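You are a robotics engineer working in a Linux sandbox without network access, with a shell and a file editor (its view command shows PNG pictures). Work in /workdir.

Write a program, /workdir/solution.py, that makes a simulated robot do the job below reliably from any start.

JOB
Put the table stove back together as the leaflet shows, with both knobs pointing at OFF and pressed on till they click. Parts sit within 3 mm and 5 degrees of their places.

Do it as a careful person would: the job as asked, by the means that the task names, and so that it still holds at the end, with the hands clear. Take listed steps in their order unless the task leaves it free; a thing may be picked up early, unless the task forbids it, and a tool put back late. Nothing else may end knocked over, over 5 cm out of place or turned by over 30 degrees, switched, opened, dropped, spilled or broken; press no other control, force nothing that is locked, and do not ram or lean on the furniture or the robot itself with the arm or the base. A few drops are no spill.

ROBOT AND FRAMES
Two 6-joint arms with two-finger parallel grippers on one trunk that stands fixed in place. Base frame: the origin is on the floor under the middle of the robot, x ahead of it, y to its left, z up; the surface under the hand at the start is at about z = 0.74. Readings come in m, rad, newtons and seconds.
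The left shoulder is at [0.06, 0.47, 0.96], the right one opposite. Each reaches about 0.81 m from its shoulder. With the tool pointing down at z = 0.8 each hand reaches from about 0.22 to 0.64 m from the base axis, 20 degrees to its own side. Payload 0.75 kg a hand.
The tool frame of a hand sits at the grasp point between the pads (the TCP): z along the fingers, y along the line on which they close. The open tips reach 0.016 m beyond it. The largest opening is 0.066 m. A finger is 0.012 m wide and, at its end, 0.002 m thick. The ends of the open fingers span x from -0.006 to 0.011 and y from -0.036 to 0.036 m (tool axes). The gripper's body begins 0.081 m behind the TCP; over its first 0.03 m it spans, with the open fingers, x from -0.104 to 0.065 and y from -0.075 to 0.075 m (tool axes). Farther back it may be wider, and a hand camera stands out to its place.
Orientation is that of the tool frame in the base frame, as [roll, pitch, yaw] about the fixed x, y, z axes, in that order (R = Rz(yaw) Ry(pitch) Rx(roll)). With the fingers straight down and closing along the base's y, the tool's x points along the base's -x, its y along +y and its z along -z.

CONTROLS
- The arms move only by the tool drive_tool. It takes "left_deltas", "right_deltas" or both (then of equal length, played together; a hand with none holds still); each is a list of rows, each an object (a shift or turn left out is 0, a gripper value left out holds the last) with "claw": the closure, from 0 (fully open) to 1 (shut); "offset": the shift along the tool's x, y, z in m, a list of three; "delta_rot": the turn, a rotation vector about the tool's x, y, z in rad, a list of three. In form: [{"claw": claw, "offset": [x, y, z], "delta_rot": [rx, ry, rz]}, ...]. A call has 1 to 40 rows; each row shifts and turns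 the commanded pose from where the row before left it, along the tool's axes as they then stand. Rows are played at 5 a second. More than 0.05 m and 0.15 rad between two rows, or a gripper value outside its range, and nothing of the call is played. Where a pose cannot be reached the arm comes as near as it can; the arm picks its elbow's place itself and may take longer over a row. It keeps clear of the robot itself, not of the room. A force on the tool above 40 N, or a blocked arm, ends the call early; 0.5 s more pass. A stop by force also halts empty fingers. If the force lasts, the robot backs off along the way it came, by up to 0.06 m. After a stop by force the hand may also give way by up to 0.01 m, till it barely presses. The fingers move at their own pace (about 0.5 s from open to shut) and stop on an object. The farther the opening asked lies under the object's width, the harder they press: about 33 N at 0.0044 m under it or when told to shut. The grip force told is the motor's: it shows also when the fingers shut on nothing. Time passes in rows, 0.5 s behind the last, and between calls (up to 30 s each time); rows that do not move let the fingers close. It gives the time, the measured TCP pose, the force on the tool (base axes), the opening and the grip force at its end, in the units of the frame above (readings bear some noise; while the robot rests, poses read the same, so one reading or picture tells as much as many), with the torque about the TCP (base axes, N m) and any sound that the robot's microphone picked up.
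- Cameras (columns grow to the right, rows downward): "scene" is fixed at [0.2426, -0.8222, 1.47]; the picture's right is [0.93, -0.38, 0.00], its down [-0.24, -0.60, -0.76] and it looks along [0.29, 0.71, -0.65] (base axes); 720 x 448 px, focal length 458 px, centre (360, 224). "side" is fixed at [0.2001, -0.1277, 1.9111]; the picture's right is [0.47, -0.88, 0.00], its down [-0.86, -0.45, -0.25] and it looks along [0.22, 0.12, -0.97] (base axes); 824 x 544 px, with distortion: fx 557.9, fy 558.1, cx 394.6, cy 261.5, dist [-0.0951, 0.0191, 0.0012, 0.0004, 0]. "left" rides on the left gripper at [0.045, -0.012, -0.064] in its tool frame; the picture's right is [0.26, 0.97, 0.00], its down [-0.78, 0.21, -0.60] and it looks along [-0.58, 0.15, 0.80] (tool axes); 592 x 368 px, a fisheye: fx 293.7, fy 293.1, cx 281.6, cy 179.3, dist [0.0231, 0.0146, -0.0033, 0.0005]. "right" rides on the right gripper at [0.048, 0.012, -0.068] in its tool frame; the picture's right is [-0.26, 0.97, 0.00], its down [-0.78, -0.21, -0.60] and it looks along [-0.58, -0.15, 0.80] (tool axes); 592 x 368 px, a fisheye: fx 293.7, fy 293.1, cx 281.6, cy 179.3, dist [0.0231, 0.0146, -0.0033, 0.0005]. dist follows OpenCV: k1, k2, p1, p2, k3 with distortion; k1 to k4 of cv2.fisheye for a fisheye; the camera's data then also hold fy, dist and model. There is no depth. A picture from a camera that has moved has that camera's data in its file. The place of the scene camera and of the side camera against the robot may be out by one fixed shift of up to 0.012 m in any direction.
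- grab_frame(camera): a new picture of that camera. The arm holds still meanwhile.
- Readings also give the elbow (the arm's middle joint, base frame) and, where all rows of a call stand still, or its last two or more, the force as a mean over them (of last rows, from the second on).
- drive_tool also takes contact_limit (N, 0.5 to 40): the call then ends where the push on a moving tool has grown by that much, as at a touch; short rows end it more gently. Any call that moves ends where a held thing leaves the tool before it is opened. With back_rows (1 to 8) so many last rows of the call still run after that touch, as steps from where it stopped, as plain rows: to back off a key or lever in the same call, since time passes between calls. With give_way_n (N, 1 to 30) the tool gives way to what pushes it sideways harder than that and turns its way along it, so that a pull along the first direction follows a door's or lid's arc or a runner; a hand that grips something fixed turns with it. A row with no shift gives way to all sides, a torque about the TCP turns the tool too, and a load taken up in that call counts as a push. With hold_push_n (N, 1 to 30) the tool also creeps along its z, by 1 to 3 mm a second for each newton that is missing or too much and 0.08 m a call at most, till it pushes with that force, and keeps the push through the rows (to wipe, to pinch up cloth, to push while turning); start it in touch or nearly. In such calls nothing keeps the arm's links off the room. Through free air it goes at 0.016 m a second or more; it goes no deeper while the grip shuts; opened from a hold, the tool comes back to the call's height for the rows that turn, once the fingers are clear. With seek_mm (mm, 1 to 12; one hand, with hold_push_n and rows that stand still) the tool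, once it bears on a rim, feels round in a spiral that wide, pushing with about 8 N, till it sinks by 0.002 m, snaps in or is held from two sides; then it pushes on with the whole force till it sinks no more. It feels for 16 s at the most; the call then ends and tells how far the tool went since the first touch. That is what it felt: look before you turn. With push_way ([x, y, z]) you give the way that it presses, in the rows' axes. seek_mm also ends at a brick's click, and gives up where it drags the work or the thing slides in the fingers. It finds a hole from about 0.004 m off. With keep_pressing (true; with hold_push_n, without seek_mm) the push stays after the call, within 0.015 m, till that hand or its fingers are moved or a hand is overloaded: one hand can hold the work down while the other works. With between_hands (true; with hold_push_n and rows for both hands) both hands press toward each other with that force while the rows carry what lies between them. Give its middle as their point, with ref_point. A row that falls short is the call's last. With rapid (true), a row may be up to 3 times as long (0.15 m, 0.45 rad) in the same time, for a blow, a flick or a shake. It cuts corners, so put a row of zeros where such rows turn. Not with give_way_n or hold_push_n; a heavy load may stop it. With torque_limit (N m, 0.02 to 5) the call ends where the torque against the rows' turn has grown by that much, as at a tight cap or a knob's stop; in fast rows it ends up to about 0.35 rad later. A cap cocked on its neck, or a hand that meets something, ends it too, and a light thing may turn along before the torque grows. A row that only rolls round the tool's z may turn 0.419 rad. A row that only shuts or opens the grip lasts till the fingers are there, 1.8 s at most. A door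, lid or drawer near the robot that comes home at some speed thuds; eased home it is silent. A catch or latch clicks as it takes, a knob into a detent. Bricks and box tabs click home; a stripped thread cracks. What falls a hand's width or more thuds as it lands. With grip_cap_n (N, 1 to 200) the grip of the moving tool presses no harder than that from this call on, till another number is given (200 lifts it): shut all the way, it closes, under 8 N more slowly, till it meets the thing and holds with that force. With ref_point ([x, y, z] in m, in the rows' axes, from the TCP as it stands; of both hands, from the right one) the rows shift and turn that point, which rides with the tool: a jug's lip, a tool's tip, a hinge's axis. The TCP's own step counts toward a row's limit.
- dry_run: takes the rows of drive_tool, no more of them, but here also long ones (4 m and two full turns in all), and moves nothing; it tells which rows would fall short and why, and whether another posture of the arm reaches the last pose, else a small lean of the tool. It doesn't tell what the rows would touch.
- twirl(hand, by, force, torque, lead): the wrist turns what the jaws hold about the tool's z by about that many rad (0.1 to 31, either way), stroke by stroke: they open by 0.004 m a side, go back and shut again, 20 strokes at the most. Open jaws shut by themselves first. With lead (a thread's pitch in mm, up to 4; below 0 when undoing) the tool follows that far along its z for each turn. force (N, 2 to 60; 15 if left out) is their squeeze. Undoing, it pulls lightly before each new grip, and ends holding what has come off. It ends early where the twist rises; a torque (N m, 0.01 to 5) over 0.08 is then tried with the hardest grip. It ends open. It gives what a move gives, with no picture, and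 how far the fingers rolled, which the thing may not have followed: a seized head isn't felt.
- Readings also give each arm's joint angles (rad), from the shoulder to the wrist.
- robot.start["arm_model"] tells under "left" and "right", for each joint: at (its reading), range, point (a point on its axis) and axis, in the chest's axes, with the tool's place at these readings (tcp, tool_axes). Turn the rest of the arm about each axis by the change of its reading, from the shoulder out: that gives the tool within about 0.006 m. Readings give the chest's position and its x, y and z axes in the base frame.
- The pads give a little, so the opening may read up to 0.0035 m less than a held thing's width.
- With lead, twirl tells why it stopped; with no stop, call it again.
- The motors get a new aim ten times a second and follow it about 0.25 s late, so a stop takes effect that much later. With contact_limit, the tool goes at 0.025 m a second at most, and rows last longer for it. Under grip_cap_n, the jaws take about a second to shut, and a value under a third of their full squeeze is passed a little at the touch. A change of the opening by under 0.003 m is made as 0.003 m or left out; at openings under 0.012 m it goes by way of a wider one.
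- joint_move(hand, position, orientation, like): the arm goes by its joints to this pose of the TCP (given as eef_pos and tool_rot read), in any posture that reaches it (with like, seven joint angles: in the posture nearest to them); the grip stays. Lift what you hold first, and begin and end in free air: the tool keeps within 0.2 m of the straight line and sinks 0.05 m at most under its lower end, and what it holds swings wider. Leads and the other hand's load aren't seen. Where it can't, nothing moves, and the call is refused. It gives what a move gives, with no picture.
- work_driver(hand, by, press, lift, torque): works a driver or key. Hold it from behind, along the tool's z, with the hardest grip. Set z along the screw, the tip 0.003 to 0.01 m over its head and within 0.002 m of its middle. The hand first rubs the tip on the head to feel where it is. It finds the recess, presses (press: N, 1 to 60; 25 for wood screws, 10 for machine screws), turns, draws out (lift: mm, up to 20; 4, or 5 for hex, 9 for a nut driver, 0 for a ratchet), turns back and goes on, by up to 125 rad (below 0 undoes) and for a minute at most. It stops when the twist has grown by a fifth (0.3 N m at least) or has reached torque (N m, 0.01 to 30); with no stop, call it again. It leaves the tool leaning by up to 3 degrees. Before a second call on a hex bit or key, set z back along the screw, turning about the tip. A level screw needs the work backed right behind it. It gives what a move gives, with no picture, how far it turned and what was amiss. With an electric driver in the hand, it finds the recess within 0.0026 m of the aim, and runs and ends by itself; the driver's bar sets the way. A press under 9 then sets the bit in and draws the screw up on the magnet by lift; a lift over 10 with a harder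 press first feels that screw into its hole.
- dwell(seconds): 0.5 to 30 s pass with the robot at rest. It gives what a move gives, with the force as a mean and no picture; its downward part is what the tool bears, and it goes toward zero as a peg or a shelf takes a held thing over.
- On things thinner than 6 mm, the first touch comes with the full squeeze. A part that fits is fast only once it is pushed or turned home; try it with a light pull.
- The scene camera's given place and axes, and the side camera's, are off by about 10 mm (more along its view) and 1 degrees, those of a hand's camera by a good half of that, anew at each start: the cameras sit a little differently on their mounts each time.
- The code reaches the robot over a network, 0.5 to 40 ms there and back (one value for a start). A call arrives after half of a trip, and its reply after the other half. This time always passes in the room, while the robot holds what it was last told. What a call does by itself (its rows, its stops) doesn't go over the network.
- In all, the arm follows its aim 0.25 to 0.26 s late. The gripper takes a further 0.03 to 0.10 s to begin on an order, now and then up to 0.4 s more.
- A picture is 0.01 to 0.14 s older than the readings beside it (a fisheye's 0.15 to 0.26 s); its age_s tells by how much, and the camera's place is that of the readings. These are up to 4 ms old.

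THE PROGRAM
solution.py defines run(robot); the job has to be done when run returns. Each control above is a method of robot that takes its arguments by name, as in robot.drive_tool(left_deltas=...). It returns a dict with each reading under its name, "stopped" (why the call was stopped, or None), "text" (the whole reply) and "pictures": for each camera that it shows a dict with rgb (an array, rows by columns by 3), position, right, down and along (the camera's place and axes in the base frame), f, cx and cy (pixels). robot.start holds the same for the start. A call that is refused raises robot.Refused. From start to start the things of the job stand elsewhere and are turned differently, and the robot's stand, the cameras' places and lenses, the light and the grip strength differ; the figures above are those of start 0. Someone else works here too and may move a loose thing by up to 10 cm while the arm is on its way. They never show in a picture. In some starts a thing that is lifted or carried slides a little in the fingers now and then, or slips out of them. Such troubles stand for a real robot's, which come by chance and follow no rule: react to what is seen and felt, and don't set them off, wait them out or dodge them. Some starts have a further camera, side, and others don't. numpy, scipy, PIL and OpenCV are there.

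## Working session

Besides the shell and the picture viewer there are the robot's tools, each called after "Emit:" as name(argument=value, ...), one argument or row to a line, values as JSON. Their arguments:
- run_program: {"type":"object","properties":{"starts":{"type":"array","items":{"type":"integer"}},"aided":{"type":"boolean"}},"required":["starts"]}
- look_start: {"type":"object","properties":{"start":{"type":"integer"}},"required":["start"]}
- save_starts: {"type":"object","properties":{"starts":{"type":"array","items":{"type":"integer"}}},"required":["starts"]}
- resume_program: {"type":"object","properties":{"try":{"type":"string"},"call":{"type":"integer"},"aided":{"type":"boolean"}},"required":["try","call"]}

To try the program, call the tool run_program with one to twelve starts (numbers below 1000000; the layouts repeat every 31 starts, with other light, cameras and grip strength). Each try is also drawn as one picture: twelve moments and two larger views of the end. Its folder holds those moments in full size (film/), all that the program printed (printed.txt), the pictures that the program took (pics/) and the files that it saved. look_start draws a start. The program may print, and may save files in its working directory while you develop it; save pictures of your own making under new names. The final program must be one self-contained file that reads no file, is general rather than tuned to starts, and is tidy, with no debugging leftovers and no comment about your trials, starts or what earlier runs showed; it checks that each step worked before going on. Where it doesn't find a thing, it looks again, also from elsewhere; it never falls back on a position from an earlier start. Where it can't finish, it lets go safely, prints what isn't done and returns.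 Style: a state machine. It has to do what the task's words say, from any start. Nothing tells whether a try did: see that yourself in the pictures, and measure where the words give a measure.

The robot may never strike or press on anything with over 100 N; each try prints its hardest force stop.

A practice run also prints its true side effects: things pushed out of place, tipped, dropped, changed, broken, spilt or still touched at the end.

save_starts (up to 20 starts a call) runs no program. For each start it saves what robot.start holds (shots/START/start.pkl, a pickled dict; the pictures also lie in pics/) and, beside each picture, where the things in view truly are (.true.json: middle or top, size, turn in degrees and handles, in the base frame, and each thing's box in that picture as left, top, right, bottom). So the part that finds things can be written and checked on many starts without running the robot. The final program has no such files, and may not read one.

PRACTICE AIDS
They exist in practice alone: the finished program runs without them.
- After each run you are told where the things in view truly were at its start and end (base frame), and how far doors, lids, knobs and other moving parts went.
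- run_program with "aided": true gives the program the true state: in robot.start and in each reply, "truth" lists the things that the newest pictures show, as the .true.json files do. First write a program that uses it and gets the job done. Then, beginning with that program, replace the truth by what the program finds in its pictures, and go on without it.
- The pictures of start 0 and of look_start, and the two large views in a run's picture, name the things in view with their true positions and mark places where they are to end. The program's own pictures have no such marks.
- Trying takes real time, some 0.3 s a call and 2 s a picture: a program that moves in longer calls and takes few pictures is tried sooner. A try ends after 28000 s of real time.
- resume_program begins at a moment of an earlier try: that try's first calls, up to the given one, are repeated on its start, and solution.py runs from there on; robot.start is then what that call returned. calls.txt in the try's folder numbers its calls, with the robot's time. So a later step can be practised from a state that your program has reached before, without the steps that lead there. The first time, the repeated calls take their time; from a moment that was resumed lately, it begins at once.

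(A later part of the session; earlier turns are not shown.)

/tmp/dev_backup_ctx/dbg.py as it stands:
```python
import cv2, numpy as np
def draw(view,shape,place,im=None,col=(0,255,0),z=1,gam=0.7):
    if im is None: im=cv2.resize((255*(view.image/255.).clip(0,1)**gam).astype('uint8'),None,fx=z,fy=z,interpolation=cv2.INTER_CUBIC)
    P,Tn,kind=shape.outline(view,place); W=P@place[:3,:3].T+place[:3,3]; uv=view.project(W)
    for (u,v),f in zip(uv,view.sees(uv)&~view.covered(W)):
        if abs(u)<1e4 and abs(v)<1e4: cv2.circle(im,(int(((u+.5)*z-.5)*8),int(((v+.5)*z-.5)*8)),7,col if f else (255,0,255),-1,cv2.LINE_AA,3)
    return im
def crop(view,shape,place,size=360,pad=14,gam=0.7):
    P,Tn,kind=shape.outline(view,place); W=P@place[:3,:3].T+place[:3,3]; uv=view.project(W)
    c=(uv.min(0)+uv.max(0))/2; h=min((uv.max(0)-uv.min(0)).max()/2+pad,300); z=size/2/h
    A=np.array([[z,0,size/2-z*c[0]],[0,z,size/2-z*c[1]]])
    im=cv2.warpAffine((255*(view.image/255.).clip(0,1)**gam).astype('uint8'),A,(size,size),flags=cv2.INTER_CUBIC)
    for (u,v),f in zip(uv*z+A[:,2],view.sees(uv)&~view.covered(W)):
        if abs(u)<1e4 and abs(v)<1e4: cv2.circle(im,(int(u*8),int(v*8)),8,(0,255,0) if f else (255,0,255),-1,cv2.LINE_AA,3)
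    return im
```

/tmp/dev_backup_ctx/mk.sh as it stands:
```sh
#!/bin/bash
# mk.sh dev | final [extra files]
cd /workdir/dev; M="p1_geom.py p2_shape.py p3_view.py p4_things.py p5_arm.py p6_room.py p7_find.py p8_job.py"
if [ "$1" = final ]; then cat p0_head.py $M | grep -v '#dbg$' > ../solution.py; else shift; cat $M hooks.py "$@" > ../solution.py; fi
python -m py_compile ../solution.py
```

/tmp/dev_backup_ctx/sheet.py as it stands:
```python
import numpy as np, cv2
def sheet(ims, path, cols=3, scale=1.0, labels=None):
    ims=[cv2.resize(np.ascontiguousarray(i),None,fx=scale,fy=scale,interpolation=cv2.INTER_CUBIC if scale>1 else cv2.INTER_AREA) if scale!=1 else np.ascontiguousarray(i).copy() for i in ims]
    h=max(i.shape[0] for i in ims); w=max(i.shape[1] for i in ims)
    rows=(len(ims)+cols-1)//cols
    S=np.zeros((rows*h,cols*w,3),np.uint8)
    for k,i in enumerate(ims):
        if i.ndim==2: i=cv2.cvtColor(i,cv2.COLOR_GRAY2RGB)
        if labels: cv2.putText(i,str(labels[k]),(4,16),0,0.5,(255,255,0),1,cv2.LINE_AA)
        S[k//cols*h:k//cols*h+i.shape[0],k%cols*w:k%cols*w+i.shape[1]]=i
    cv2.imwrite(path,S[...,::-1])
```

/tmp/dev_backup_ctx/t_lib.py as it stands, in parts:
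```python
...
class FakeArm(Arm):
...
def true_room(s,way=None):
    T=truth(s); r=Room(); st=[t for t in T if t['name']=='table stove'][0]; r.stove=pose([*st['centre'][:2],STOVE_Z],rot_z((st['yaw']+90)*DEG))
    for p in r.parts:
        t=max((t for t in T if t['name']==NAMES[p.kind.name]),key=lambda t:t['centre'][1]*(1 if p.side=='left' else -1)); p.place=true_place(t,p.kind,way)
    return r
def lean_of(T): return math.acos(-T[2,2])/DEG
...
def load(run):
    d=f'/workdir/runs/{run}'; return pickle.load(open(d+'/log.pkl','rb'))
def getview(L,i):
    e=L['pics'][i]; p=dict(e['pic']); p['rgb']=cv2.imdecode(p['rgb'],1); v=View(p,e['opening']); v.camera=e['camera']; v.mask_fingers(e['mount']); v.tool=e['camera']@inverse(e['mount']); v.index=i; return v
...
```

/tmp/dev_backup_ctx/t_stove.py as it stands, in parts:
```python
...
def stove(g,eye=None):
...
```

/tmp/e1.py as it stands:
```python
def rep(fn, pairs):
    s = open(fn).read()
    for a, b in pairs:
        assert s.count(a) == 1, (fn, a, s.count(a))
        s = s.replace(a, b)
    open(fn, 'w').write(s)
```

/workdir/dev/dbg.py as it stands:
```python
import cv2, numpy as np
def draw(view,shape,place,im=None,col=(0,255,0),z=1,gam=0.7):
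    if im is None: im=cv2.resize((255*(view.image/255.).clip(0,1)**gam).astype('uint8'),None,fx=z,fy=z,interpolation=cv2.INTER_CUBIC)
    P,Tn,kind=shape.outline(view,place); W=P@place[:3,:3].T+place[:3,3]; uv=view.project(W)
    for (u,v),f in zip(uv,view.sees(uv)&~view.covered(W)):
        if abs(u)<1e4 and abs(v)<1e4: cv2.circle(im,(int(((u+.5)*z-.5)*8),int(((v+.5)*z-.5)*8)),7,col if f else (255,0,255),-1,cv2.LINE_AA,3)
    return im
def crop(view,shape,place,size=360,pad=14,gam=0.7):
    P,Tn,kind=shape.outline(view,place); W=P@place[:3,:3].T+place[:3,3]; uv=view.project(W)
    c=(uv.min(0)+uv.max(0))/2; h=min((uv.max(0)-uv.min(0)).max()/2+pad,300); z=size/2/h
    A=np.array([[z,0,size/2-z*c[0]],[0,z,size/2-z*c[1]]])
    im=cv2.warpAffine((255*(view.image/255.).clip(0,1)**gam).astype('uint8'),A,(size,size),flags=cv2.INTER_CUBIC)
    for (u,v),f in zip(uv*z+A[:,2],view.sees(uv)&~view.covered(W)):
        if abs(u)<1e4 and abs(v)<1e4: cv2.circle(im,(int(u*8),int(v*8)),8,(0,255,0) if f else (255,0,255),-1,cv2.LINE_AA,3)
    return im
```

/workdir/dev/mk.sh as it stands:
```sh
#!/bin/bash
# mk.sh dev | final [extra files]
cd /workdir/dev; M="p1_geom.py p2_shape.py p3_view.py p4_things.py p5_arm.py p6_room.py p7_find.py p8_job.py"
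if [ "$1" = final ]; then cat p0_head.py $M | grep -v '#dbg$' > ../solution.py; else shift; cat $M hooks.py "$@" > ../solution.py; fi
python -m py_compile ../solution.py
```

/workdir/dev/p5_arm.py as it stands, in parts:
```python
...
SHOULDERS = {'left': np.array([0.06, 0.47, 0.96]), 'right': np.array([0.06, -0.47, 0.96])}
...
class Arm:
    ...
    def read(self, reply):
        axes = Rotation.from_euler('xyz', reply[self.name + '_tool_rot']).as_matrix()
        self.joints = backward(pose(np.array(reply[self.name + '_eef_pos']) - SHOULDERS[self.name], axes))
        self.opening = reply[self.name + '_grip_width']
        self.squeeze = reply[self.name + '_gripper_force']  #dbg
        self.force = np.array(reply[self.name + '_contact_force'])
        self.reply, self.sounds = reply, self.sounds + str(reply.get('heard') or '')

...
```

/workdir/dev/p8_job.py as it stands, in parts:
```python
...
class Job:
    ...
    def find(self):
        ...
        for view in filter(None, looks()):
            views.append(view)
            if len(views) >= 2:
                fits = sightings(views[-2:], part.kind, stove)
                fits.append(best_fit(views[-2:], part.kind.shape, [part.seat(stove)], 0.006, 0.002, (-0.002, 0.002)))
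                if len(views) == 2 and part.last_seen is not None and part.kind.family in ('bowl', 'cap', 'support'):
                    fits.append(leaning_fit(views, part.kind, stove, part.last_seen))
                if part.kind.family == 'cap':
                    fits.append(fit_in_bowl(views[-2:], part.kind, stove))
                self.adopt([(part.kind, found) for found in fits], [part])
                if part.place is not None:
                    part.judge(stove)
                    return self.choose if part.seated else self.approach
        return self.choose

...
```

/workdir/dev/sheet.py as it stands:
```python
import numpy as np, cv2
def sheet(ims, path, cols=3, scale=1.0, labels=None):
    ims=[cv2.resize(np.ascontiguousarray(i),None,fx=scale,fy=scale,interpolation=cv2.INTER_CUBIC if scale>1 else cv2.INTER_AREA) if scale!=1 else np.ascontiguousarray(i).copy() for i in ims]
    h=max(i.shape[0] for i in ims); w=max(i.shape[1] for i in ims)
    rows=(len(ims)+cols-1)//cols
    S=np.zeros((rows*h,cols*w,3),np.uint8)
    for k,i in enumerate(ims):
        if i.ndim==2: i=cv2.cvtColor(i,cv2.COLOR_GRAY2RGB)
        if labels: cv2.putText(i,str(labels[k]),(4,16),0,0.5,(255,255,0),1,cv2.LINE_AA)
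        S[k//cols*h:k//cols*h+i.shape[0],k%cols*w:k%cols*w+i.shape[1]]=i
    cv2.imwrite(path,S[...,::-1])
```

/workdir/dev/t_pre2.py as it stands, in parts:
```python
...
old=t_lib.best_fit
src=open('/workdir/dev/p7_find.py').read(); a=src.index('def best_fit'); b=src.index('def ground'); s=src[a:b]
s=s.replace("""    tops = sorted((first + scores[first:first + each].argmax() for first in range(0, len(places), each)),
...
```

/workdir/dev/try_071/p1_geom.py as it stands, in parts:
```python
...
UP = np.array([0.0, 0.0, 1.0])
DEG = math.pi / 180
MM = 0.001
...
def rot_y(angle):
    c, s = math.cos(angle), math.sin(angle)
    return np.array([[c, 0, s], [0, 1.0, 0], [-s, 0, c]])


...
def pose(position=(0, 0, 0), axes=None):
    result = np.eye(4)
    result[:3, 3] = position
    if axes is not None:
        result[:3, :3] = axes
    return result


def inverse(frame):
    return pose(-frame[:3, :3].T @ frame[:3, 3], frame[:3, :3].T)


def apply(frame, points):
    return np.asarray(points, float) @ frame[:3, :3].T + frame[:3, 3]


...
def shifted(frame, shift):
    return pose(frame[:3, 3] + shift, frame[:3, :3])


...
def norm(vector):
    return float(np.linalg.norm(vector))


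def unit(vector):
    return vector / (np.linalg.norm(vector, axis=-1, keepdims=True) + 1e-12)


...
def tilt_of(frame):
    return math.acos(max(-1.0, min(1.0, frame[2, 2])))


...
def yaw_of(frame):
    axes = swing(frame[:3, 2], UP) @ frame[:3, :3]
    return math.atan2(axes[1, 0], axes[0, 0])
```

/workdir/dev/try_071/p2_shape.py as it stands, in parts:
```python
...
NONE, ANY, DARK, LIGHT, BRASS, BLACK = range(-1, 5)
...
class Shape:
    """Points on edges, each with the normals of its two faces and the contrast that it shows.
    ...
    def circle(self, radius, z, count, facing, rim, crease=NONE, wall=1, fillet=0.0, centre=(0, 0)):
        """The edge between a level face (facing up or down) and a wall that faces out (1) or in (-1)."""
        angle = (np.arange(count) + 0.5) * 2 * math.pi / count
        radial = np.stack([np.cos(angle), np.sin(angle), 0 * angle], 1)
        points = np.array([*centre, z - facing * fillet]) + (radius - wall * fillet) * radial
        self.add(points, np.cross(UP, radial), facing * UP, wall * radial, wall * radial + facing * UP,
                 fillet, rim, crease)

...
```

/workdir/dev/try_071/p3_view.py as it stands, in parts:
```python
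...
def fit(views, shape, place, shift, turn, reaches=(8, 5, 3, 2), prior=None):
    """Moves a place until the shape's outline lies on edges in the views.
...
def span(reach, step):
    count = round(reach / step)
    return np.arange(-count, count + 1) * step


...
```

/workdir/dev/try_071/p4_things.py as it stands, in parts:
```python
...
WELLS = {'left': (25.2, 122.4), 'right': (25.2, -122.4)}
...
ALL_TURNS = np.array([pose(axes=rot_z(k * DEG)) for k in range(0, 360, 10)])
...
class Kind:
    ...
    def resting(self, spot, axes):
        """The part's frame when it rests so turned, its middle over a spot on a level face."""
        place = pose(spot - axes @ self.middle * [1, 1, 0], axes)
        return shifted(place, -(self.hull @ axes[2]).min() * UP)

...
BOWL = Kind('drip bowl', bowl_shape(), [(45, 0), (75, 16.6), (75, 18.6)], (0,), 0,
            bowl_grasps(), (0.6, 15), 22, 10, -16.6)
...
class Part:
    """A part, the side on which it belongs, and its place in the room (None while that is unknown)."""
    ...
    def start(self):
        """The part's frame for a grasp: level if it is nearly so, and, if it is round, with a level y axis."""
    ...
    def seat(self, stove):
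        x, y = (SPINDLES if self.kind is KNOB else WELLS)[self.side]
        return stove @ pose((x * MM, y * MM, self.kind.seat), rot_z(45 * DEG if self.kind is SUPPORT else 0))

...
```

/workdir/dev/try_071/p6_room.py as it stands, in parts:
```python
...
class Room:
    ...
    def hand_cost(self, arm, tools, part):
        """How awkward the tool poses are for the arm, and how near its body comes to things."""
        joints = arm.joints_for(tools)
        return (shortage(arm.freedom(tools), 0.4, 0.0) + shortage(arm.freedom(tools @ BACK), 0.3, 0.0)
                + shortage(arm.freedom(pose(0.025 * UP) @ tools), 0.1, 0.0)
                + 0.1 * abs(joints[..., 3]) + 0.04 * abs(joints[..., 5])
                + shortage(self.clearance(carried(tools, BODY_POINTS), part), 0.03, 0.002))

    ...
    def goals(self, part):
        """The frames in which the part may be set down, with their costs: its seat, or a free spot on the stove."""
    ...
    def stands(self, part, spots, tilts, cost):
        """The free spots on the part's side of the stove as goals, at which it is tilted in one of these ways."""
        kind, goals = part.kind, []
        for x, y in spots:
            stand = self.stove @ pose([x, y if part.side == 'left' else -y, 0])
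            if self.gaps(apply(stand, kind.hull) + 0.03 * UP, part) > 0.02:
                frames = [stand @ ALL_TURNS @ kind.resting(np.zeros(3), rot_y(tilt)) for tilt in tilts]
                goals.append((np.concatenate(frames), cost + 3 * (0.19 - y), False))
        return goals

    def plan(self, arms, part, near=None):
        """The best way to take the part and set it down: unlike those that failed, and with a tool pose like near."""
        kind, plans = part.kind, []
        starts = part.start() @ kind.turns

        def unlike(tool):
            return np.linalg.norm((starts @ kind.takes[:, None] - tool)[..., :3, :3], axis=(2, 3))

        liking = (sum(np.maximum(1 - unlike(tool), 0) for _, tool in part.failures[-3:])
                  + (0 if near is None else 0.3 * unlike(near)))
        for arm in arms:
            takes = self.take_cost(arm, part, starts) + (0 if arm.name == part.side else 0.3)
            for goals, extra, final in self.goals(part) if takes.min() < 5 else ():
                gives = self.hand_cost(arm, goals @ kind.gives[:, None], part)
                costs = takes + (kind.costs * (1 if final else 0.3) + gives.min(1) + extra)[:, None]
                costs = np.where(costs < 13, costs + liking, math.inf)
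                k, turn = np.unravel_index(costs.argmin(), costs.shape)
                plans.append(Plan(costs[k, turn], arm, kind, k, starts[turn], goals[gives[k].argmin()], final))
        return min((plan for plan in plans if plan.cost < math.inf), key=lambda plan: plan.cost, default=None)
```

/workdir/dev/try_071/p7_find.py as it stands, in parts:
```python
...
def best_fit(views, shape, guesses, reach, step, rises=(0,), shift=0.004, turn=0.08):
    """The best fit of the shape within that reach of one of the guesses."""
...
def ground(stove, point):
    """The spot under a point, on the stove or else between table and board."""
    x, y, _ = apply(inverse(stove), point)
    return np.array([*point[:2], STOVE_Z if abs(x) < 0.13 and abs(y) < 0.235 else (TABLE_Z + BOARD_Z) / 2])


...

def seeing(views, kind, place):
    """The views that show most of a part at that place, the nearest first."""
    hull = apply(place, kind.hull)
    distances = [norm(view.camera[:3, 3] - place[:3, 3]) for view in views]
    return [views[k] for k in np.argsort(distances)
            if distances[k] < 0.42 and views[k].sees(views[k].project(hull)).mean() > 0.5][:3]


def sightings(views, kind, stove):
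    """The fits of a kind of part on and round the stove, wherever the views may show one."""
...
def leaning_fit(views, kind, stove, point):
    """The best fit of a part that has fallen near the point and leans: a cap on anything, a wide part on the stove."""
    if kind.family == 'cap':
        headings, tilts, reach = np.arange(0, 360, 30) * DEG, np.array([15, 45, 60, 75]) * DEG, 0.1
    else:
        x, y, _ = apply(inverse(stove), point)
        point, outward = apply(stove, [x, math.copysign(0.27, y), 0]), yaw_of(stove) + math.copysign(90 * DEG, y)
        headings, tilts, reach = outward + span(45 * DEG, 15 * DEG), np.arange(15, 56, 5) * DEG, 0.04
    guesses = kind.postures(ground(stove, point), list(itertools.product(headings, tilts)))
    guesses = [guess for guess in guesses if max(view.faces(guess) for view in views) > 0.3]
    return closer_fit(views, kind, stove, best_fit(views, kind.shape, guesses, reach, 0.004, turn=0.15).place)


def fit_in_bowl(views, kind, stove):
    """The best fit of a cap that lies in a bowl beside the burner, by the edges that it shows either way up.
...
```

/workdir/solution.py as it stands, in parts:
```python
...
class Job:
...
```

```bash
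cd /workdir/dev; export OMP_NUM_THREADS=1; python - <<'E'
exec(open('/tmp/e1.py').read())
rep('p6_room.py', [('''        """The free spots on the part's side of the stove as goals, at which it is tilted in one of these ways."""
''','''        """The free spots on the part's side of the stove as goals, at which it is tilted in one of these ways.

        A burner on its side is hard to take again if its head points away from the arm."""
'''),
('''                frames = [stand @ ALL_TURNS @ kind.resting(np.zeros(3), rot_y(tilt)) for tilt in tilts]
                goals.append((np.concatenate(frames), cost + 3 * (0.19 - y), False))
''','''                frames = np.concatenate([stand @ ALL_TURNS @ kind.resting(np.zeros(3), rot_y(tilt)) for tilt in tilts])
                outward = unit((stand[:3, 3] - SHOULDERS[part.side]) * [1, 1, 0])
                away = np.maximum(frames[:, :3, 2] @ outward, 0) * (kind.family == 'burner')
                goals.append((frames, cost + 3 * (0.19 - y) + AWAY * away ** 2, False))
'''),
('''                gives = self.hand_cost(arm, goals @ kind.gives[:, None], part)
                costs = takes + (kind.costs * (1 if final else 0.3) + gives.min(1) + extra)[:, None]
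''','''                gives = self.hand_cost(arm, goals @ kind.gives[:, None], part) + extra
                costs = takes + (kind.costs * (1 if final else 0.3) + gives.min(1))[:, None]
''')])
E
cat > t_onward2.py <<'E'
exec(open('/workdir/dev/t_lib.py').read())
def note(*a,**k): pass
arms=[FakeArm('left'),FakeArm('right')]
for s,side,spots in ((10,2,[(-.165,.215),(-.22,.25),(-.1,.33),(-.07,.1)]),(10,3,[(-.2,-.22)]),(1,2,[(-.2,.22)]),(16,3,[(-.2,-.22)])):
    r=true_room(s)
    for p in r.parts[:2]: p.place,p.seated=p.seat(r.stove),True
    p=r.parts[side]; k=p.kind
    for x,y in spots:
        for AWAY in (0,2,4):
            p.place=k.resting(ground(r.stove,apply(r.stove,[x,y,0])),rot_y(math.pi))
            pl=r.plan(arms,p)
            if pl is None: print(s,p,x,y,AWAY,'none',flush=True); continue
            o=f'{s} {p} {x} {y} A{AWAY} {pl.arm.name} cost {pl.cost:.1f} tilt {tilt_of(pl.goal)/DEG:.0f} head {math.atan2(pl.goal[1,2],pl.goal[0,2])/DEG:.0f} at {apply(inverse(r.stove),pl.goal[:3,3])[:2]*1000} lean {lean_of(pl.start@pl.take):.0f}>{lean_of(pl.goal@pl.give):.0f}'
            p.place=pl.goal; p2=r.plan(arms,p)
            print(o,'then',None if p2 is None else (round(p2.cost,1),p2.final),flush=True)
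E
timeout 560 python t_onward2.py
```

```text
10 left small burner -0.165 0.215 A0 left cost 2.2 tilt 79 head -70 at [-78.9 188.9] lean 40>61 then (np.float64(3.3), False)
10 left small burner -0.165 0.215 A2 left cost 3.3 tilt 79 head -80 at [-75.5 189.8] lean 40>61 then (np.float64(2.8), False)
10 left small burner -0.165 0.215 A4 left cost 4.2 tilt 79 head 10 at [-91.8 166.5] lean 40>61 then (np.float64(2.7), False)
10 left small burner -0.22 0.25 A0 left cost 2.2 tilt 79 head -70 at [-78.9 188.9] lean 40>61 then (np.float64(3.3), False)
10 left small burner -0.22 0.25 A2 left cost 3.3 tilt 79 head -80 at [-75.5 189.8] lean 40>61 then (np.float64(2.8), False)
10 left small burner -0.22 0.25 A4 left cost 4.2 tilt 79 head 10 at [-91.8 166.5] lean 40>61 then (np.float64(2.7), False)
10 left small burner -0.1 0.33 A0 left cost 2.2 tilt 79 head -70 at [-78.9 188.9] lean 40>61 then (np.float64(3.3), False)
10 left small burner -0.1 0.33 A2 left cost 3.3 tilt 79 head -80 at [-75.5 189.8] lean 40>61 then (np.float64(2.8), False)
10 left small burner -0.1 0.33 A4 left cost 4.2 tilt 79 head 10 at [-91.8 166.5] lean 40>61 then (np.float64(2.7), False)
10 left small burner -0.07 0.1 A0 left cost 2.9 tilt 79 head -10 at [-91.8 173.5] lean 50>51 then (np.float64(5.4), False)
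10 left small burner -0.07 0.1 A2 right cost 3.9 tilt 79 head 40 at [-87.4 112.1] lean 50>51 then (np.float64(2.6), False)
10 left small burner -0.07 0.1 A4 right cost 4.0 tilt 79 head 40 at [-87.4 112.1] lean 50>51 then (np.float64(2.6), False)
10 right large burner -0.2 -0.22 A0 right cost 2.2 tilt 68 head -10 at [ -90.7 -166.7] lean 45>67 then (np.float64(1.2), False)
10 right large burner -0.2 -0.22 A2 right cost 3.2 tilt 68 head 70 at [ -78.5 -187.9] lean 40>72 then (np.float64(1.2), False)
10 right large burner -0.2 -0.22 A4 right cost 4.0 tilt 68 head 70 at [ -78.5 -187.9] lean 40>72 then (np.float64(1.2), False)
1 left small burner -0.2 0.22 A0 left cost 2.1 tilt 79 head -80 at [-75.5 189.8] lean 35>66 then (np.float64(1.2), False)
1 left small burner -0.2 0.22 A2 left cost 2.8 tilt 79 head -110 at [-65.1 188.9] lean 40>61 then (np.float64(0.9), True)
1 left small burner -0.2 0.22 A4 left cost 2.9 tilt 79 head -110 at [-65.1 188.9] lean 40>61 then (np.float64(0.9), True)
16 right large burner -0.2 -0.22 A0 right cost 2.5 tilt 68 head 20 at [ -89.9 -176.5] lean 40>72 then (np.float64(1.0), False)
16 right large burner -0.2 -0.22 A2 right cost 3.2 tilt 68 head -20 at [ -89.9 -163.5] lean 45>67 then (np.float64(0.8), True)
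16 right large burner -0.2 -0.22 A4 right cost 3.6 tilt 68 head -20 at [ -89.9 -163.5] lean 45>67 then (np.float64(0.8), True)
```

```bash
cd /workdir/dev; sed -i 's/AWAY \* away/4 * away/' p6_room.py; cat x10.py; sed -n '30,60p' t_lib.py; sed -n '146,170p' /workdir/runs/071_start200/calls.txt | awk '{printf "%s:%s:%s ", $1,$2,substr($4,1,2)}'; sed -n '/^def bowl_shape/,/^def /p;/^def support_shape/,/^def /p;/^BOWL_WALL/p' p4_things.py
```

```text
# test: resume with the first five parts seated
class Proxy:
    def __init__(s, robot):
        s.r = robot; st = dict(robot.dwell(seconds=0.5))
        st['pictures'] = {n: robot.grab_frame(camera=n)['pictures'][n] for n in SHOULDERS}; s.start = st
    def __getattr__(s, k): return getattr(s.r, k)
_run, _shape, _survey, _choose = run, stove_shape, Job.survey, Job.choose
def stove_shape(filled=None):
    if filled is not None: return _shape(filled)
    shape = Shape()
    shape.mark(STOVE_CORNERS[:, :2] / MM, 0, (14, 24, 14, 24), ANY)
    for side, (x, y) in SPINDLES.items():
        shape.mark([(-78, y - 1.2), (-55.4, y - 1.2), (-55.4, y + 1.2), (-78, y + 1.2)], 0, (5, 1, 5, 1), DARK)
        shape.cylinder(2.7, 0, 15.1, 6, BRASS, centre=(x, y), ends=(1,))
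        shape.circle(75, 2, 40, 1, ANY, ANY, centre=WELLS[side])
    shape.cylinder(29, 7, 18, 40, BRASS, fillet=0.2, centre=WELLS['right'], ends=(1,))
    shape.cylinder(23, 17.5, 25, 30, BLACK, fillet=2, centre=WELLS['left'], ends=(1,))
    return shape
def survey(self):
    for p in self.room.parts[:5]: p.place, p.seated, p.centred = p.seat(self.room.stove), True, True
    self.room.parts[5].last_seen = self.room.parts[5].seat(self.room.stove)[:3, 3] + [-0.04, 0, 0]
    return self.choose
Job.survey = survey
def choose(self):
    if all(p.seated for p in self.room.parts[:6]): return None
    return _choose(self)
Job.choose = choose
_init = Room.__init__
def init(self): _init(self); self.stove = pose([0.51, 0.1, STOVE_Z])
Room.__init__ = init
def run(robot): _run(Proxy(robot))
def load(run):
    d=f'/workdir/runs/{run}'; return pickle.load(open(d+'/log.pkl','rb'))
def getview(L,i):
    e=L['pics'][i]; p=dict(e['pic']); p['rgb']=cv2.imdecode(p['rgb'],1); v=View(p,e['opening']); v.camera=e['camera']; v.mask_fingers(e['mount']); v.tool=e['camera']@inverse(e['mount']); v.index=i; return v
def true_parts(L,i):
    """(kind, place, tilt) in the program's frame for the things in picture i (tilt direction unknown)"""
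    T=L['pics'][i]['truth'] or []; st=[t for e in L['pics'] if e['truth'] for t in e['truth'] if t['name']=='table stove'][0]
    W=L['stove']@inverse(pose([st['centre'][0]+.0005,st['centre'][1],STOVE_Z],rot_z((st['yaw']+90)*DEG))); inv={v:k for k,v in NAMES.items()}
    return [(KINDS[inv[t['name']]],apply(W,t['centre']),t) for t in T if t['name'] in inv]
146:255.9:dr 147:257.0:dr 148:257.9:dr 149:259.7:dr 150:262.8:dr 151:263.8:dw 152:263.8:gr 153:266.9:dr 154:270.5:dr 155:271.6:dr 156:274.2:dr 157:275.2:dr 158:276.2:dw 159:276.2:gr 160:280.7:dr 161:281.6:dr 162:282.6:dw 163:282.6:gr 164:285.5:dr 165:289.4:dr 166:290.3:dr 167:291.3:dw 168:291.3:gr 169:294.6:dr 170:295.5:dr BOWL_WALL = np.array([(2, 45), (14, 58.5), (18.6, 62)]) * MM  # heights and radii of its inside
def bowl_shape():
    shape = Shape()
    shape.circle(75, 18.6, 72, 1, ANY, ANY)
    shape.circle(63.6, 18.6, 56, 1, ANY, ANY, wall=-1)
    shape.circle(20.7, 2, 28, 1, ANY, ANY, wall=-1)
    shape.screens = [(np.zeros(2), 0.075, 0.016, 0.0186), (np.zeros(2), 0.055, 0, 0.016)]
    return shape


def burner_shape(radius):
def support_shape():
    shape = Shape()
    for facing, z in ((1, 7.1), (-1, 0)):
        shape.circle(87, z, 56, facing, DARK)
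        shape.circle(82.1, z, 56, facing, DARK, wall=-1)
    corners = [(37.4, 31.8), (80.9, 26), (80.9, 9), (86.8, 9), (86.8, 34), (83, 38), (37.4, 37)]
    for k in range(4):
        shape.plate(corners, (6, 3, 0, 4, 0, 7, 1), 4.7, k * math.pi / 2, DARK)
    return shape


def pointer_shape():
```

```bash
cd /workdir/dev; cat > x12.py <<'E'

# test: resume 071_start200 at 154: left bowl seated, right bowl has just slipped
class Proxy:
    def __init__(s, robot):
        s.r = robot; first = robot.dwell(seconds=0.5); SLIP.append(np.array(first['right_eef_pos']))
        robot.drive_tool(right_deltas=[{'claw': 0}]); st = dict(robot.dwell(seconds=0.5))
        st['pictures'] = {n: robot.grab_frame(camera=n)['pictures'][n] for n in SHOULDERS}; s.start = st
    def __getattr__(s, k): return getattr(s.r, k)
SLIP = []
_run, _shape, _survey, _choose = run, stove_shape, Job.survey, Job.choose
def stove_shape(filled=None): return _shape(['left'] if filled is None else filled)
def survey(self):
    p = self.room.parts[0]; p.place, p.seated, p.centred = p.seat(self.room.stove), True, True
    _survey(self)
    self.room.parts[1].place, self.room.parts[1].last_seen = None, SLIP[0]; note('slip at', SLIP[0] * 1000)
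    return self.choose
Job.survey = survey
def choose(self):
    if all(p.seated and p.centred for p in self.room.parts[:2]) or self.room.parts[1].tries >= TRIES: return None
    return _choose(self)
Job.choose = choose
TRIES = 2
def run(robot): _run(Proxy(robot))
E
./mk.sh dev x12.py
```

```text
(no output)
```

Emit:
resume_program(
  try="071_start200",
  call=154,
  aided=true,
)

```text
start 200: the program ran to its end; ended at 554 s after 165 calls; force stops 0; side effects: none; picture: runs/072_start200/film.png
truly, at the start (base frame, m): table stove middle [0.56, 0.0, 0.782], turned -90.0 degrees; drip bowl middle [0.406, 0.466, 0.757], turned -77.0 degrees; pan support middle [0.687, 0.433, 0.765], turned -146.0 degrees; small burner middle [0.32, 0.227, 0.76], turned -83.0 degrees; small burner cap middle [0.333, 0.138, 0.755], turned -143.0 degrees; drip bowl middle [0.41, -0.365, 0.757], turned -90.0 degrees; pan support middle [0.598, -0.365, 0.767], turned -45.0 degrees; large burner middle [0.353, -0.246, 0.766], turned -161.0 degrees; large burner cap middle [0.365, -0.09, 0.755], turned -90.0 degrees; stove knob middle [0.365, 0.031, 0.762], turned -125.0 degrees; stove knob middle [0.365, -0.031, 0.762], turned -55.0 degrees; narrow white board middle [0.365, 0.0, 0.744], turned -90.0 degrees; long white board middle [0.536, 0.384, 0.744], turned -88.0 degrees; long grey board middle [0.51, -0.365, 0.744], turned -90.0 degrees
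truly, at the end (base frame, m): table stove middle [0.561, 0.002, 0.782], turned -90.0 degrees; drip bowl middle [0.585, 0.123, 0.8], turned 19.0 degrees; pan support middle [0.687, 0.433, 0.765], turned -146.0 degrees; small burner middle [0.32, 0.227, 0.76], turned -83.0 degrees; small burner cap middle [0.333, 0.138, 0.755], turned -143.0 degrees; drip bowl middle [0.601, -0.285, 0.774], turned -109.0 degrees; pan support middle [0.598, -0.365, 0.767], turned -45.0 degrees; large burner middle [0.353, -0.246, 0.766], turned -161.0 degrees; large burner cap middle [0.365, -0.09, 0.755], turned -90.0 degrees; stove knob middle [0.365, 0.031, 0.762], turned -125.0 degrees; stove knob middle [0.365, -0.031, 0.762], turned -55.0 degrees; narrow white board middle [0.365, 0.0, 0.744], turned -90.0 degrees; stove leaflet middle [0.839, -0.004, 0.873], turned -82.0 degrees; long grey board middle [0.51, -0.365, 0.744], turned -90.0 degrees; white cake box right front ear middle [0.411, 0.65, 0.741], turned to -0.0 degrees (shut 90.0, open 0.0); long white board middle [0.536, 0.384, 0.744], turned -88.0 degrees
truly, parts that move: white cake box right side turns from 90 (shut) to 0 (open) degrees: -0 at the start, -0 to -0 on the way, -0 at the end; white cake box right back ear turns from 90 (shut) to 0 (open) degrees: 0 at the start, 0 to 0 on the way, 0 at the end; white cake box right front ear turns from 90 (shut) to 0 (open) degrees: -0 at the start, -0 to -0 on the way, -0 at the end; white cake box inner wall turns from 90 (shut) to 0 (open) degrees: -0 at the start, -0 to -0 on the way, -0 at the end
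tries [0, 2, 0, 0, 0, 0, 0, 0, 0, 0] cpu 75
```

```bash
cd /workdir/dev; export OMP_NUM_THREADS=1; grep -v 'stove left\|stove right' ../runs/072_start200/notes.txt | cut -c1-150; python - <<'E'
exec(open('/workdir/dev/t_lib.py').read())
L=load('072_start200'); print(len(L['pics']), L['stove'][:3,3]*1000)
print([t for e in L['pics'] if e['truth'] for t in e['truth'] if t['name']=='drip bowl' and t['centre'][1]<0][0])
E
```

```text
  274 p-1 calibrate None
  374 p11 survey None
  424 p21   adopt left small cap s0.84 q0.90/169 at [-227.9  136.6  -53.5] tilt 2
  424 p21   adopt left pan support s0.79 q0.85/165 at [128.4 430.1 -41.5] tilt 4
  424 p21   adopt left knob s0.78 q0.84/166 at [-196.1   29.2  -45.4] tilt 1
  424 p21   adopt right large burner s0.75 q0.80/166 at [-209.2 -248.1  -43.3] tilt 55
  424 p21   adopt right large cap s0.71 q0.80/100 at [-196.9  -92.1  -53.9] tilt 1
  424 p21   adopt right pan support s0.67 q0.73/114 at [  37.  -368.1  -39.9] tilt 0
  424 p21   adopt left small burner s0.65 q0.71/132 at [-240.   225.5  -47.3] tilt 1
  424 p21   adopt right knob s0.65 q0.70/134 at [-196.5  -33.3  -45.6] tilt 1
  424 p21 slip at [ 570.8 -187.7  899.4]
  424 p21 choose None
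  424 p21 find right drip bowl
  490 p26   adopt right drip bowl s0.54 q0.60/80 at [  24.6 -113.9   -8.4] tilt 3
  490 p26 approach right drip bowl
  490 p26 slide_bowl right drip bowl
  490 p26   slide [-1.1  8.5 -1. ] [-0.2  8.4 -0.2] lean 40
  503 p26   slid [ 0.9  1.5 -0.5] [-5.9 -3.3  3.4]
  505 p26   slid [ 0.5  4.2 -0.8] [ 9.8 10.4 -3.8]
  507 p26 choose right drip bowl
  507 p26 find right drip bowl
  539 p31   adopt right drip bowl s0.51 q0.56/78 at [  24.9 -113.6   -8. ] tilt 3
  539 p31 approach right drip bowl
  539 p31 slide_bowl right drip bowl
  539 p31   slide [-0.8  9.  -0.6] [0.1 8.6 0.9] lean 40
  550 p31   slid [-0.2 -0.6 -1.6] [-10.4 -12.3   6.3]
  552 p31   slid [-1.5  6.  -0.7] [10.7 11.2 -1.6]
  554 p31 choose right drip bowl
32 [559.9   4.5 808. ]
{'name': 'drip bowl', 'centre': [0.601, -0.285, 0.774], 'size': [0.15, 0.15, 0.019], 'yaw': -109.0, 'tilt': 32, 'foot_top_z': [0.716, 0.832]}
```

```bash
cd /workdir/dev; export OMP_NUM_THREADS=1; sed -n '/^def stove_shape/,/^def bowl_shape/p' p4_things.py; python - <<'E'
exec(open('/tmp/e1.py').read())
rep('p7_find.py', [('''"""The best fit of a part that has fallen near the point and leans: a cap on anything, a wide part on the stove."""''',
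'''"""The best fit of a leaning part: a cap anywhere near the point, a wide part at the stove's side next to it."""'''),
('''        point, outward = apply(stove, [x, math.copysign(0.27, y), 0]), yaw_of(stove) + math.copysign(90 * DEG, y)
        headings, tilts, reach = outward + span(45 * DEG, 15 * DEG), np.arange(15, 56, 5) * DEG, 0.04
''','''        point = apply(stove, [x, math.copysign(0.27, y), 0])
        headings = yaw_of(stove) + np.concatenate([way * DEG + span(45 * DEG, 15 * DEG) for way in (-90, 90)])
        tilts, reach = np.arange(15, 56, 5) * DEG, 0.04
''')])
E
cat > t_lean2.py <<'E'
exec(open('/workdir/dev/t_lib.py').read())
def note(*a,**k): pass
L=load('072_start200'); S=L['stove']
for ids in ((22,23),(27,28)):
    V=[getview(L,i) for i in ids]; t0=time.time()
    f=leaning_fit(V,BOWL,S,np.array([.571,-.188,.9]))
    print(ids,f'{f.score:.2f} {f.quality:.2f}/{f.met}',apply(inverse(S)@f.place,BOWL.middle)*1000,tilt_of(f.place)/DEG,math.atan2(f.place[1,2],f.place[0,2])/DEG,time.time()-t0,flush=True)
r=Room(); r.stove=S
for p,(n,pl,se,tr) in zip(r.parts,L['parts']): p.place,p.seated=pl,se
p=r.parts[1]; p.place=f.place
pl=r.plan([FakeArm('left'),FakeArm('right')],p); print(pl and (pl.cost,pl.arm.name,lean_of(pl.start@pl.take),(pl.start@pl.take)[:3,3]*1000))
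E
timeout 500 python t_lean2.py; ./n.sh '0[2-7]*' 'adopt' 2>/dev/null | head -1; grep -h 'adopt.*drip bowl' ../runs/0[2-7]*/notes.txt | awk '{gsub(/\[/," "); gsub(/\]/," "); if (($11>95 && $11<150 || $11<-95 && $11>-150) && $10>0 && $10<60) print $7,$8,$10,$11,$12,$14}' | sort | head -60 | paste - - -
```

```text
def stove_shape(filled=()):
    """filled names the sides whose well has got its bowl."""
    shape = Shape()
    shape.mark(STOVE_CORNERS[:, :2] / MM, 0, (14, 24, 14, 24), ANY)
    for side, (x, y) in SPINDLES.items():
        shape.mark([(-78, y - 1.2), (-55.4, y - 1.2), (-55.4, y + 1.2), (-78, y + 1.2)], 0, (5, 1, 5, 1), DARK)
        shape.cylinder(2.7, 0, 15.1, 6, BRASS, centre=(x, y), ends=(1,))
        shape.cylinder(JET_RADII[side], -12, 2, 14, BRASS, fillet=1.5, centre=WELLS[side], ends=(1,))
        if side not in filled:
            shape.circle(66.55, -0.45, 48, 1, DARK, DARK, centre=WELLS[side])
    return shape


def jet_shape(side):
    shape = Shape()
    shape.cylinder(JET_RADII[side], -12, 2, 24, BRASS, fillet=1.5, ends=(1,))
    return shape


def bowl_shape():
(22, 23) 0.71 0.74/213 [  38.8 -288.2  -33.2] 32.50296957175156 90.98453905540457 2.4104297161102295
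(27, 28) 0.58 0.62/110 [  39.  -288.8  -34.7] 31.510857370052857 92.4595369331058 2.343289375305176
(np.float64(0.5685952947225684), 'right', 15.429766450067294, array([ 573.8, -329. ,  815.6]))
== /workdir/runs/020_start0
s0.51 q0.56/78 24.9 -113.6 -8. 3	s0.54 q0.60/80 24.6 -113.9 -8.4 3	s0.59 q0.62/181 23.6 -120.8 -6.8 0
s0.65 q0.68/200 24.3 121.7 -7.3 0	s0.65 q0.69/195 26.2 -122.2 -7.2 1	s0.71 q0.75/215 16.6 118.1 -2.9 6
s0.72 q0.76/219 16.5 118. -3.1 6	s0.72 q0.76/222 27.2 -120.6 -7.5 1	s0.73 q0.77/230 26. -122.5 -7.3 1
s0.74 q0.78/218 13.2 128.8 -7.1 1	s0.74 q0.78/219 16.8 117.8 -2.9 6	s0.74 q0.78/220 16.7 117.7 -3. 6
s0.74 q0.78/221 16.7 118. -2.7 6	s0.75 q0.79/231 16.7 117.9 -3. 6	s0.76 q0.80/226 17. 121.3 -2.8 4
s0.76 q0.80/230 13.3 128.9 -7.2 1	s0.77 q0.81/229 23.9 121.9 -7.5 0	s0.77 q0.81/230 12.8 128.6 -7.3 1
s0.77 q0.81/232 13.2 129.1 -7.3 1	s0.78 q0.82/232 12.8 128.3 -7.4 1	s0.78 q0.82/235 23.7 -125.7 -7.7 1
s0.80 q0.84/238 13. 128.4 -7.5 1	s0.80 q0.84/253 16. -120.5 -1.7 5	s0.81 q0.85/266 24.3 130.6 -2.4 5
s0.82 q0.86/238 17.6 119.1 -2.2 4	s0.82 q0.86/253 25.3 121.4 -7.3 0	s0.82 q0.86/256 17.5 119.1 -2. 4
s0.82 q0.87/241 25.6 -122.2 -7.4 1	s0.83 q0.87/242 17.5 119.1 -2.3 4	s0.83 q0.88/273 25.1 124.1 -7.3 1
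s0.84 q0.88/258 26.3 122.4 -7.4 1	s0.85 q0.90/246 9.1 -122.3 9.7 2	s0.86 q0.90/268 22.5 -130.3 -2.2 5
s0.86 q0.91/257 32. 127.8 -2. 5	s0.86 q0.91/261 21.9 -131.8 -2.6 5	s0.86 q0.91/263 24.5 -129.8 -3.4 3
s0.87 q0.92/259 29.6 -137.2 9.9 2	s0.90 q0.95/281 47.8 -125.4 10.4 1	s0.91 q0.96/284 31. 128.6 -1.5 5
```

```bash
cd /workdir/dev; export OMP_NUM_THREADS=1; cat > t_lean3.py <<'E'
exec(open('/workdir/dev/t_lib.py').read())
def note(*a,**k): pass
L=load('072_start200'); S=L['stove']; seat=Part(BOWL,'right').seat(S)
def show(t,f): print(t,f'{f.score:.2f} {f.quality:.2f}/{f.met}',apply(inverse(S)@f.place,BOWL.middle)*1000,f'{tilt_of(f.place)/DEG:.0f}',flush=True)
def well_shape():
    sh=Shape(); sh.circle(66.55,-0.45,48,1,DARK,DARK); return sh
for ids in ((22,23),(23,24),(24,25),(25,26),(30,31)):
    V=[getview(L,i) for i in ids]
    show((ids,'seat',len(seeing(V,BOWL,seat))),best_fit(V,BOWL.shape,[seat],0.006,0.002,(-0.002,0.002)))
    show('   empty',fit(V,well_shape(),shifted(seat,-BOWL.seat*UP),0.0015,0.004))
    if ids[0]>=25:
        for f in sightings(V,BOWL,S): show('   sight',f)
left=Part(BOWL,'left').seat(S)
for i in range(12):
    V=[getview(L,i)]
    if seeing(V,BOWL,left): show((i,'filled well as empty'),fit(V,well_shape(),shifted(left,-BOWL.seat*UP),0.0015,0.004))
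E
timeout 500 python t_lean3.py; sed -n '/^def fit(/,/^def /p' p3_view.py | tail -22
```

```text
((22, 23), 'seat', 2) 0.33 0.35/79 [  20.6 -121.3  -10.5] 3
   empty 0.83 1.00/72 [  25.1 -122.3    9.6] 0
((23, 24), 'seat', 2) 0.41 0.43/100 [  20.3 -131.3   -5. ] 3
   empty 0.82 1.00/69 [  25.4 -122.3    9.5] 0
((24, 25), 'seat', 2) 0.42 0.45/96 [  30.9 -128.9  -11.6] 3
   empty 0.80 1.00/60 [  25.5 -122.4    9.5] 0
((25, 26), 'seat', 1) 0.54 0.60/80 [  24.6 -113.9   -8.4] 3
   empty 0.76 1.00/47 [  25.1 -122.3   10.2] 0
   sight 0.51 0.61/46 [  -4.9 -108.7    7.4] 4
((30, 31), 'seat', 1) 0.51 0.56/78 [  24.9 -113.6   -8. ] 3
   empty 0.75 0.98/48 [  25.4 -122.2    9.9] 0
   sight 0.47 0.56/44 [  -4.1 -108.4    6.8] 4
   sight 0.49 0.53/83 [   9.8 -370.9  -50.9] 6
(2, 'filled well as empty') 0.16 0.25/7 [ 25.5 122.4   9.6] 0
(3, 'filled well as empty') 0.30 0.41/16 [ 29.  124.6  11.6] 0
(4, 'filled well as empty') 0.18 0.30/7 [ 24.1 122.    7.4] 0
(5, 'filled well as empty') 0.16 0.21/10 [ 24.9 124.1   6.9] 0
(9, 'filled well as empty') 0.26 0.37/13 [ 23.1 122.2   6.1] 0
            points, tangents, kinds = shape.outline(view, place)
            pixels, normals = view.pixels_and_normals(apply(seen, points), tangents @ seen[:3, :3].T)
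            use = view.sees(pixels) & ~view.covered(apply(place, points))
            if use.sum() >= 4:
                points, pixels, normals = points[use], pixels[use], normals[use]
                moved = view.pixels(apply(seen, points + 1e-5 * np.eye(3)[:, None]))
                gain = ((moved - pixels) * normals).sum(-1).T / 1e-5
                edges = view.edges(pixels, normals, kinds[use], reach)
                found.append((np.hstack([gain, np.cross(points, gain)]), *edges))
        if not found:
            return Fit(place)
        gains, offsets, strengths = (np.concatenate(column) for column in zip(*found))
        step, strain = np.zeros(6), difference(prior, place)
        for scale in (1, 0.7, 0.5, 0.4):
            misses, weights = nearest_edges(offsets, strengths, gains @ step, scale * reach)
            information = (gains.T * weights) @ gains
            step += np.linalg.solve(information + stiffness, (gains.T * weights) @ misses - stiffness @ (strain + step))
        place = nudged(place, step)
    return Fit(place, information, int(((abs(misses) < 1) & (weights > 0.1)).sum()), len(misses))


def grid(frame, xs, ys, zs=(0,), yaws=(0,)):
```

```bash
cd /workdir/dev; export OMP_NUM_THREADS=1; python - <<'E'
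exec(open('/tmp/e1.py').read())
rep('p4_things.py', [('''def jet_shape(side):
''','''def well_shape():
    shape = Shape()
    shape.circle(WELL_RADIUS, -0.45, 48, 1, DARK, DARK)
    return shape


def jet_shape(side):
'''),('shape.circle(66.55, -0.45, 48, 1, DARK, DARK, centre=WELLS[side])','shape.circle(WELL_RADIUS, -0.45, 48, 1, DARK, DARK, centre=WELLS[side])')])
rep('p7_find.py', [('''def seeing(views, kind, place):
''','''def at_bare_well(views, stove, place):
    """Whether the place is at a well that shows its dark rim, which a bowl there would hide."""
    wells = [stove @ pose([x * MM, y * MM, 0]) for x, y in WELLS.values()]
    return any(norm((place - well)[:2, 3]) < 0.04 and fit(views, well_shape(), well, 0.0015, 0.004).quality > 0.85
               for well in wells)


def seeing(views, kind, place):
''')])
rep('p8_job.py', [('''                    fits.append(fit_in_bowl(views[-2:], part.kind, stove))
''','''                    fits.append(fit_in_bowl(views[-2:], part.kind, stove))
                if part.kind is BOWL:
                    fits = [found for found in fits if not at_bare_well(views[-2:], stove, found.place)]
''')])
E
sed -n '1,22p' p4_things.py
```

```text
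# ---------------------------------------------------------------------------
# The stove and its parts. The stove's frame lies in the middle of its top,
# x pointing to OFF; a part's frame lies in the middle of its foot.
# ---------------------------------------------------------------------------

TABLE_Z, BOARD_Z, STOVE_Z = 0.740, 0.748, 0.808
STOVE_CORNERS = np.array([(-130, -235, 0), (130, -235, 0), (130, 235, 0), (-130, 235, 0)]) * MM
WELLS = {'left': (25.2, 122.4), 'right': (25.2, -122.4)}
SPINDLES = {'left': (-96.8, 33.1), 'right': (-96.8, -33.1)}
JET_RADII = {'left': 7.1, 'right': 9.1}
BOWL_WALL = np.array([(2, 45), (14, 58.5), (18.6, 62)]) * MM  # heights and radii of its inside
LUG = (64.5, 64.5)  # four lugs stand round each well, on its diagonals


def stove_shape(filled=()):
    """filled names the sides whose well has got its bowl."""
    shape = Shape()
    shape.mark(STOVE_CORNERS[:, :2] / MM, 0, (14, 24, 14, 24), ANY)
    for side, (x, y) in SPINDLES.items():
        shape.mark([(-78, y - 1.2), (-55.4, y - 1.2), (-55.4, y + 1.2), (-78, y + 1.2)], 0, (5, 1, 5, 1), DARK)
```

```bash
cd /workdir/dev; sed -i "s/^JET_RADII = {'left': 7.1, 'right': 9.1}/WELL_RADIUS, JET_RADII = 66.55, {'left': 7.1, 'right': 9.1}/" p4_things.py; sed -i 's/^TRIES = 2/TRIES = 4/' x12.py; ./mk.sh dev x12.py
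```

```text
(no output)
```

Emit:
resume_program(
  try="071_start200",
  call=154,
  aided=true,
)

```text
start 200: the program ran to its end; ended at 552 s after 170 calls; force stops 0; side effects: none; picture: runs/073_start200/film.png
truly, at the start (base frame, m): table stove middle [0.56, 0.0, 0.782], turned -90.0 degrees; drip bowl middle [0.406, 0.466, 0.757], turned -77.0 degrees; pan support middle [0.687, 0.433, 0.765], turned -146.0 degrees; small burner middle [0.32, 0.227, 0.76], turned -83.0 degrees; small burner cap middle [0.333, 0.138, 0.755], turned -143.0 degrees; drip bowl middle [0.41, -0.365, 0.757], turned -90.0 degrees; pan support middle [0.598, -0.365, 0.767], turned -45.0 degrees; large burner middle [0.353, -0.246, 0.766], turned -161.0 degrees; large burner cap middle [0.365, -0.09, 0.755], turned -90.0 degrees; stove knob middle [0.365, 0.031, 0.762], turned -125.0 degrees; stove knob middle [0.365, -0.031, 0.762], turned -55.0 degrees; narrow white board middle [0.365, 0.0, 0.744], turned -90.0 degrees; long white board middle [0.536, 0.384, 0.744], turned -88.0 degrees; long grey board middle [0.51, -0.365, 0.744], turned -90.0 degrees
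truly, at the end (base frame, m): table stove middle [0.561, 0.002, 0.782], turned -90.0 degrees; drip bowl middle [0.585, 0.123, 0.8], turned 19.0 degrees; pan support middle [0.687, 0.433, 0.765], turned -146.0 degrees; small burner middle [0.32, 0.227, 0.76], turned -83.0 degrees; small burner cap middle [0.333, 0.138, 0.755], turned -143.0 degrees; drip bowl middle [0.586, -0.12, 0.8], turned -57.0 degrees; pan support middle [0.597, -0.374, 0.767], turned -47.0 degrees; large burner middle [0.353, -0.246, 0.766], turned -161.0 degrees; large burner cap middle [0.365, -0.09, 0.755], turned -90.0 degrees; stove knob middle [0.365, 0.031, 0.762], turned -125.0 degrees; stove knob middle [0.365, -0.031, 0.762], turned -55.0 degrees; long grey board middle [0.51, -0.366, 0.744], turned -90.0 degrees; narrow white board middle [0.365, 0.0, 0.744], turned -90.0 degrees; stove leaflet middle [0.839, -0.004, 0.873], turned -82.0 degrees; white cake box right front ear middle [0.411, 0.65, 0.741], turned to -0.0 degrees (shut 90.0, open 0.0); long white board middle [0.536, 0.384, 0.744], turned -88.0 degrees
truly, parts that move: white cake box right front ear turns from 90 (shut) to 0 (open) degrees: -0 at the start, -0 to -0 on the way, -0 at the end; white cake box right side turns from 90 (shut) to 0 (open) degrees: -0 at the start, -0 to -0 on the way, -0 at the end; white cake box inner wall turns from 90 (shut) to 0 (open) degrees: -0 at the start, -0 to -0 on the way, -0 at the end; white cake box right back ear turns from 90 (shut) to 0 (open) degrees: 0 at the start, 0 to 0 on the way, 0 at the end
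tries [0, 2, 0, 0, 0, 0, 0, 0, 0, 0] cpu 77
```

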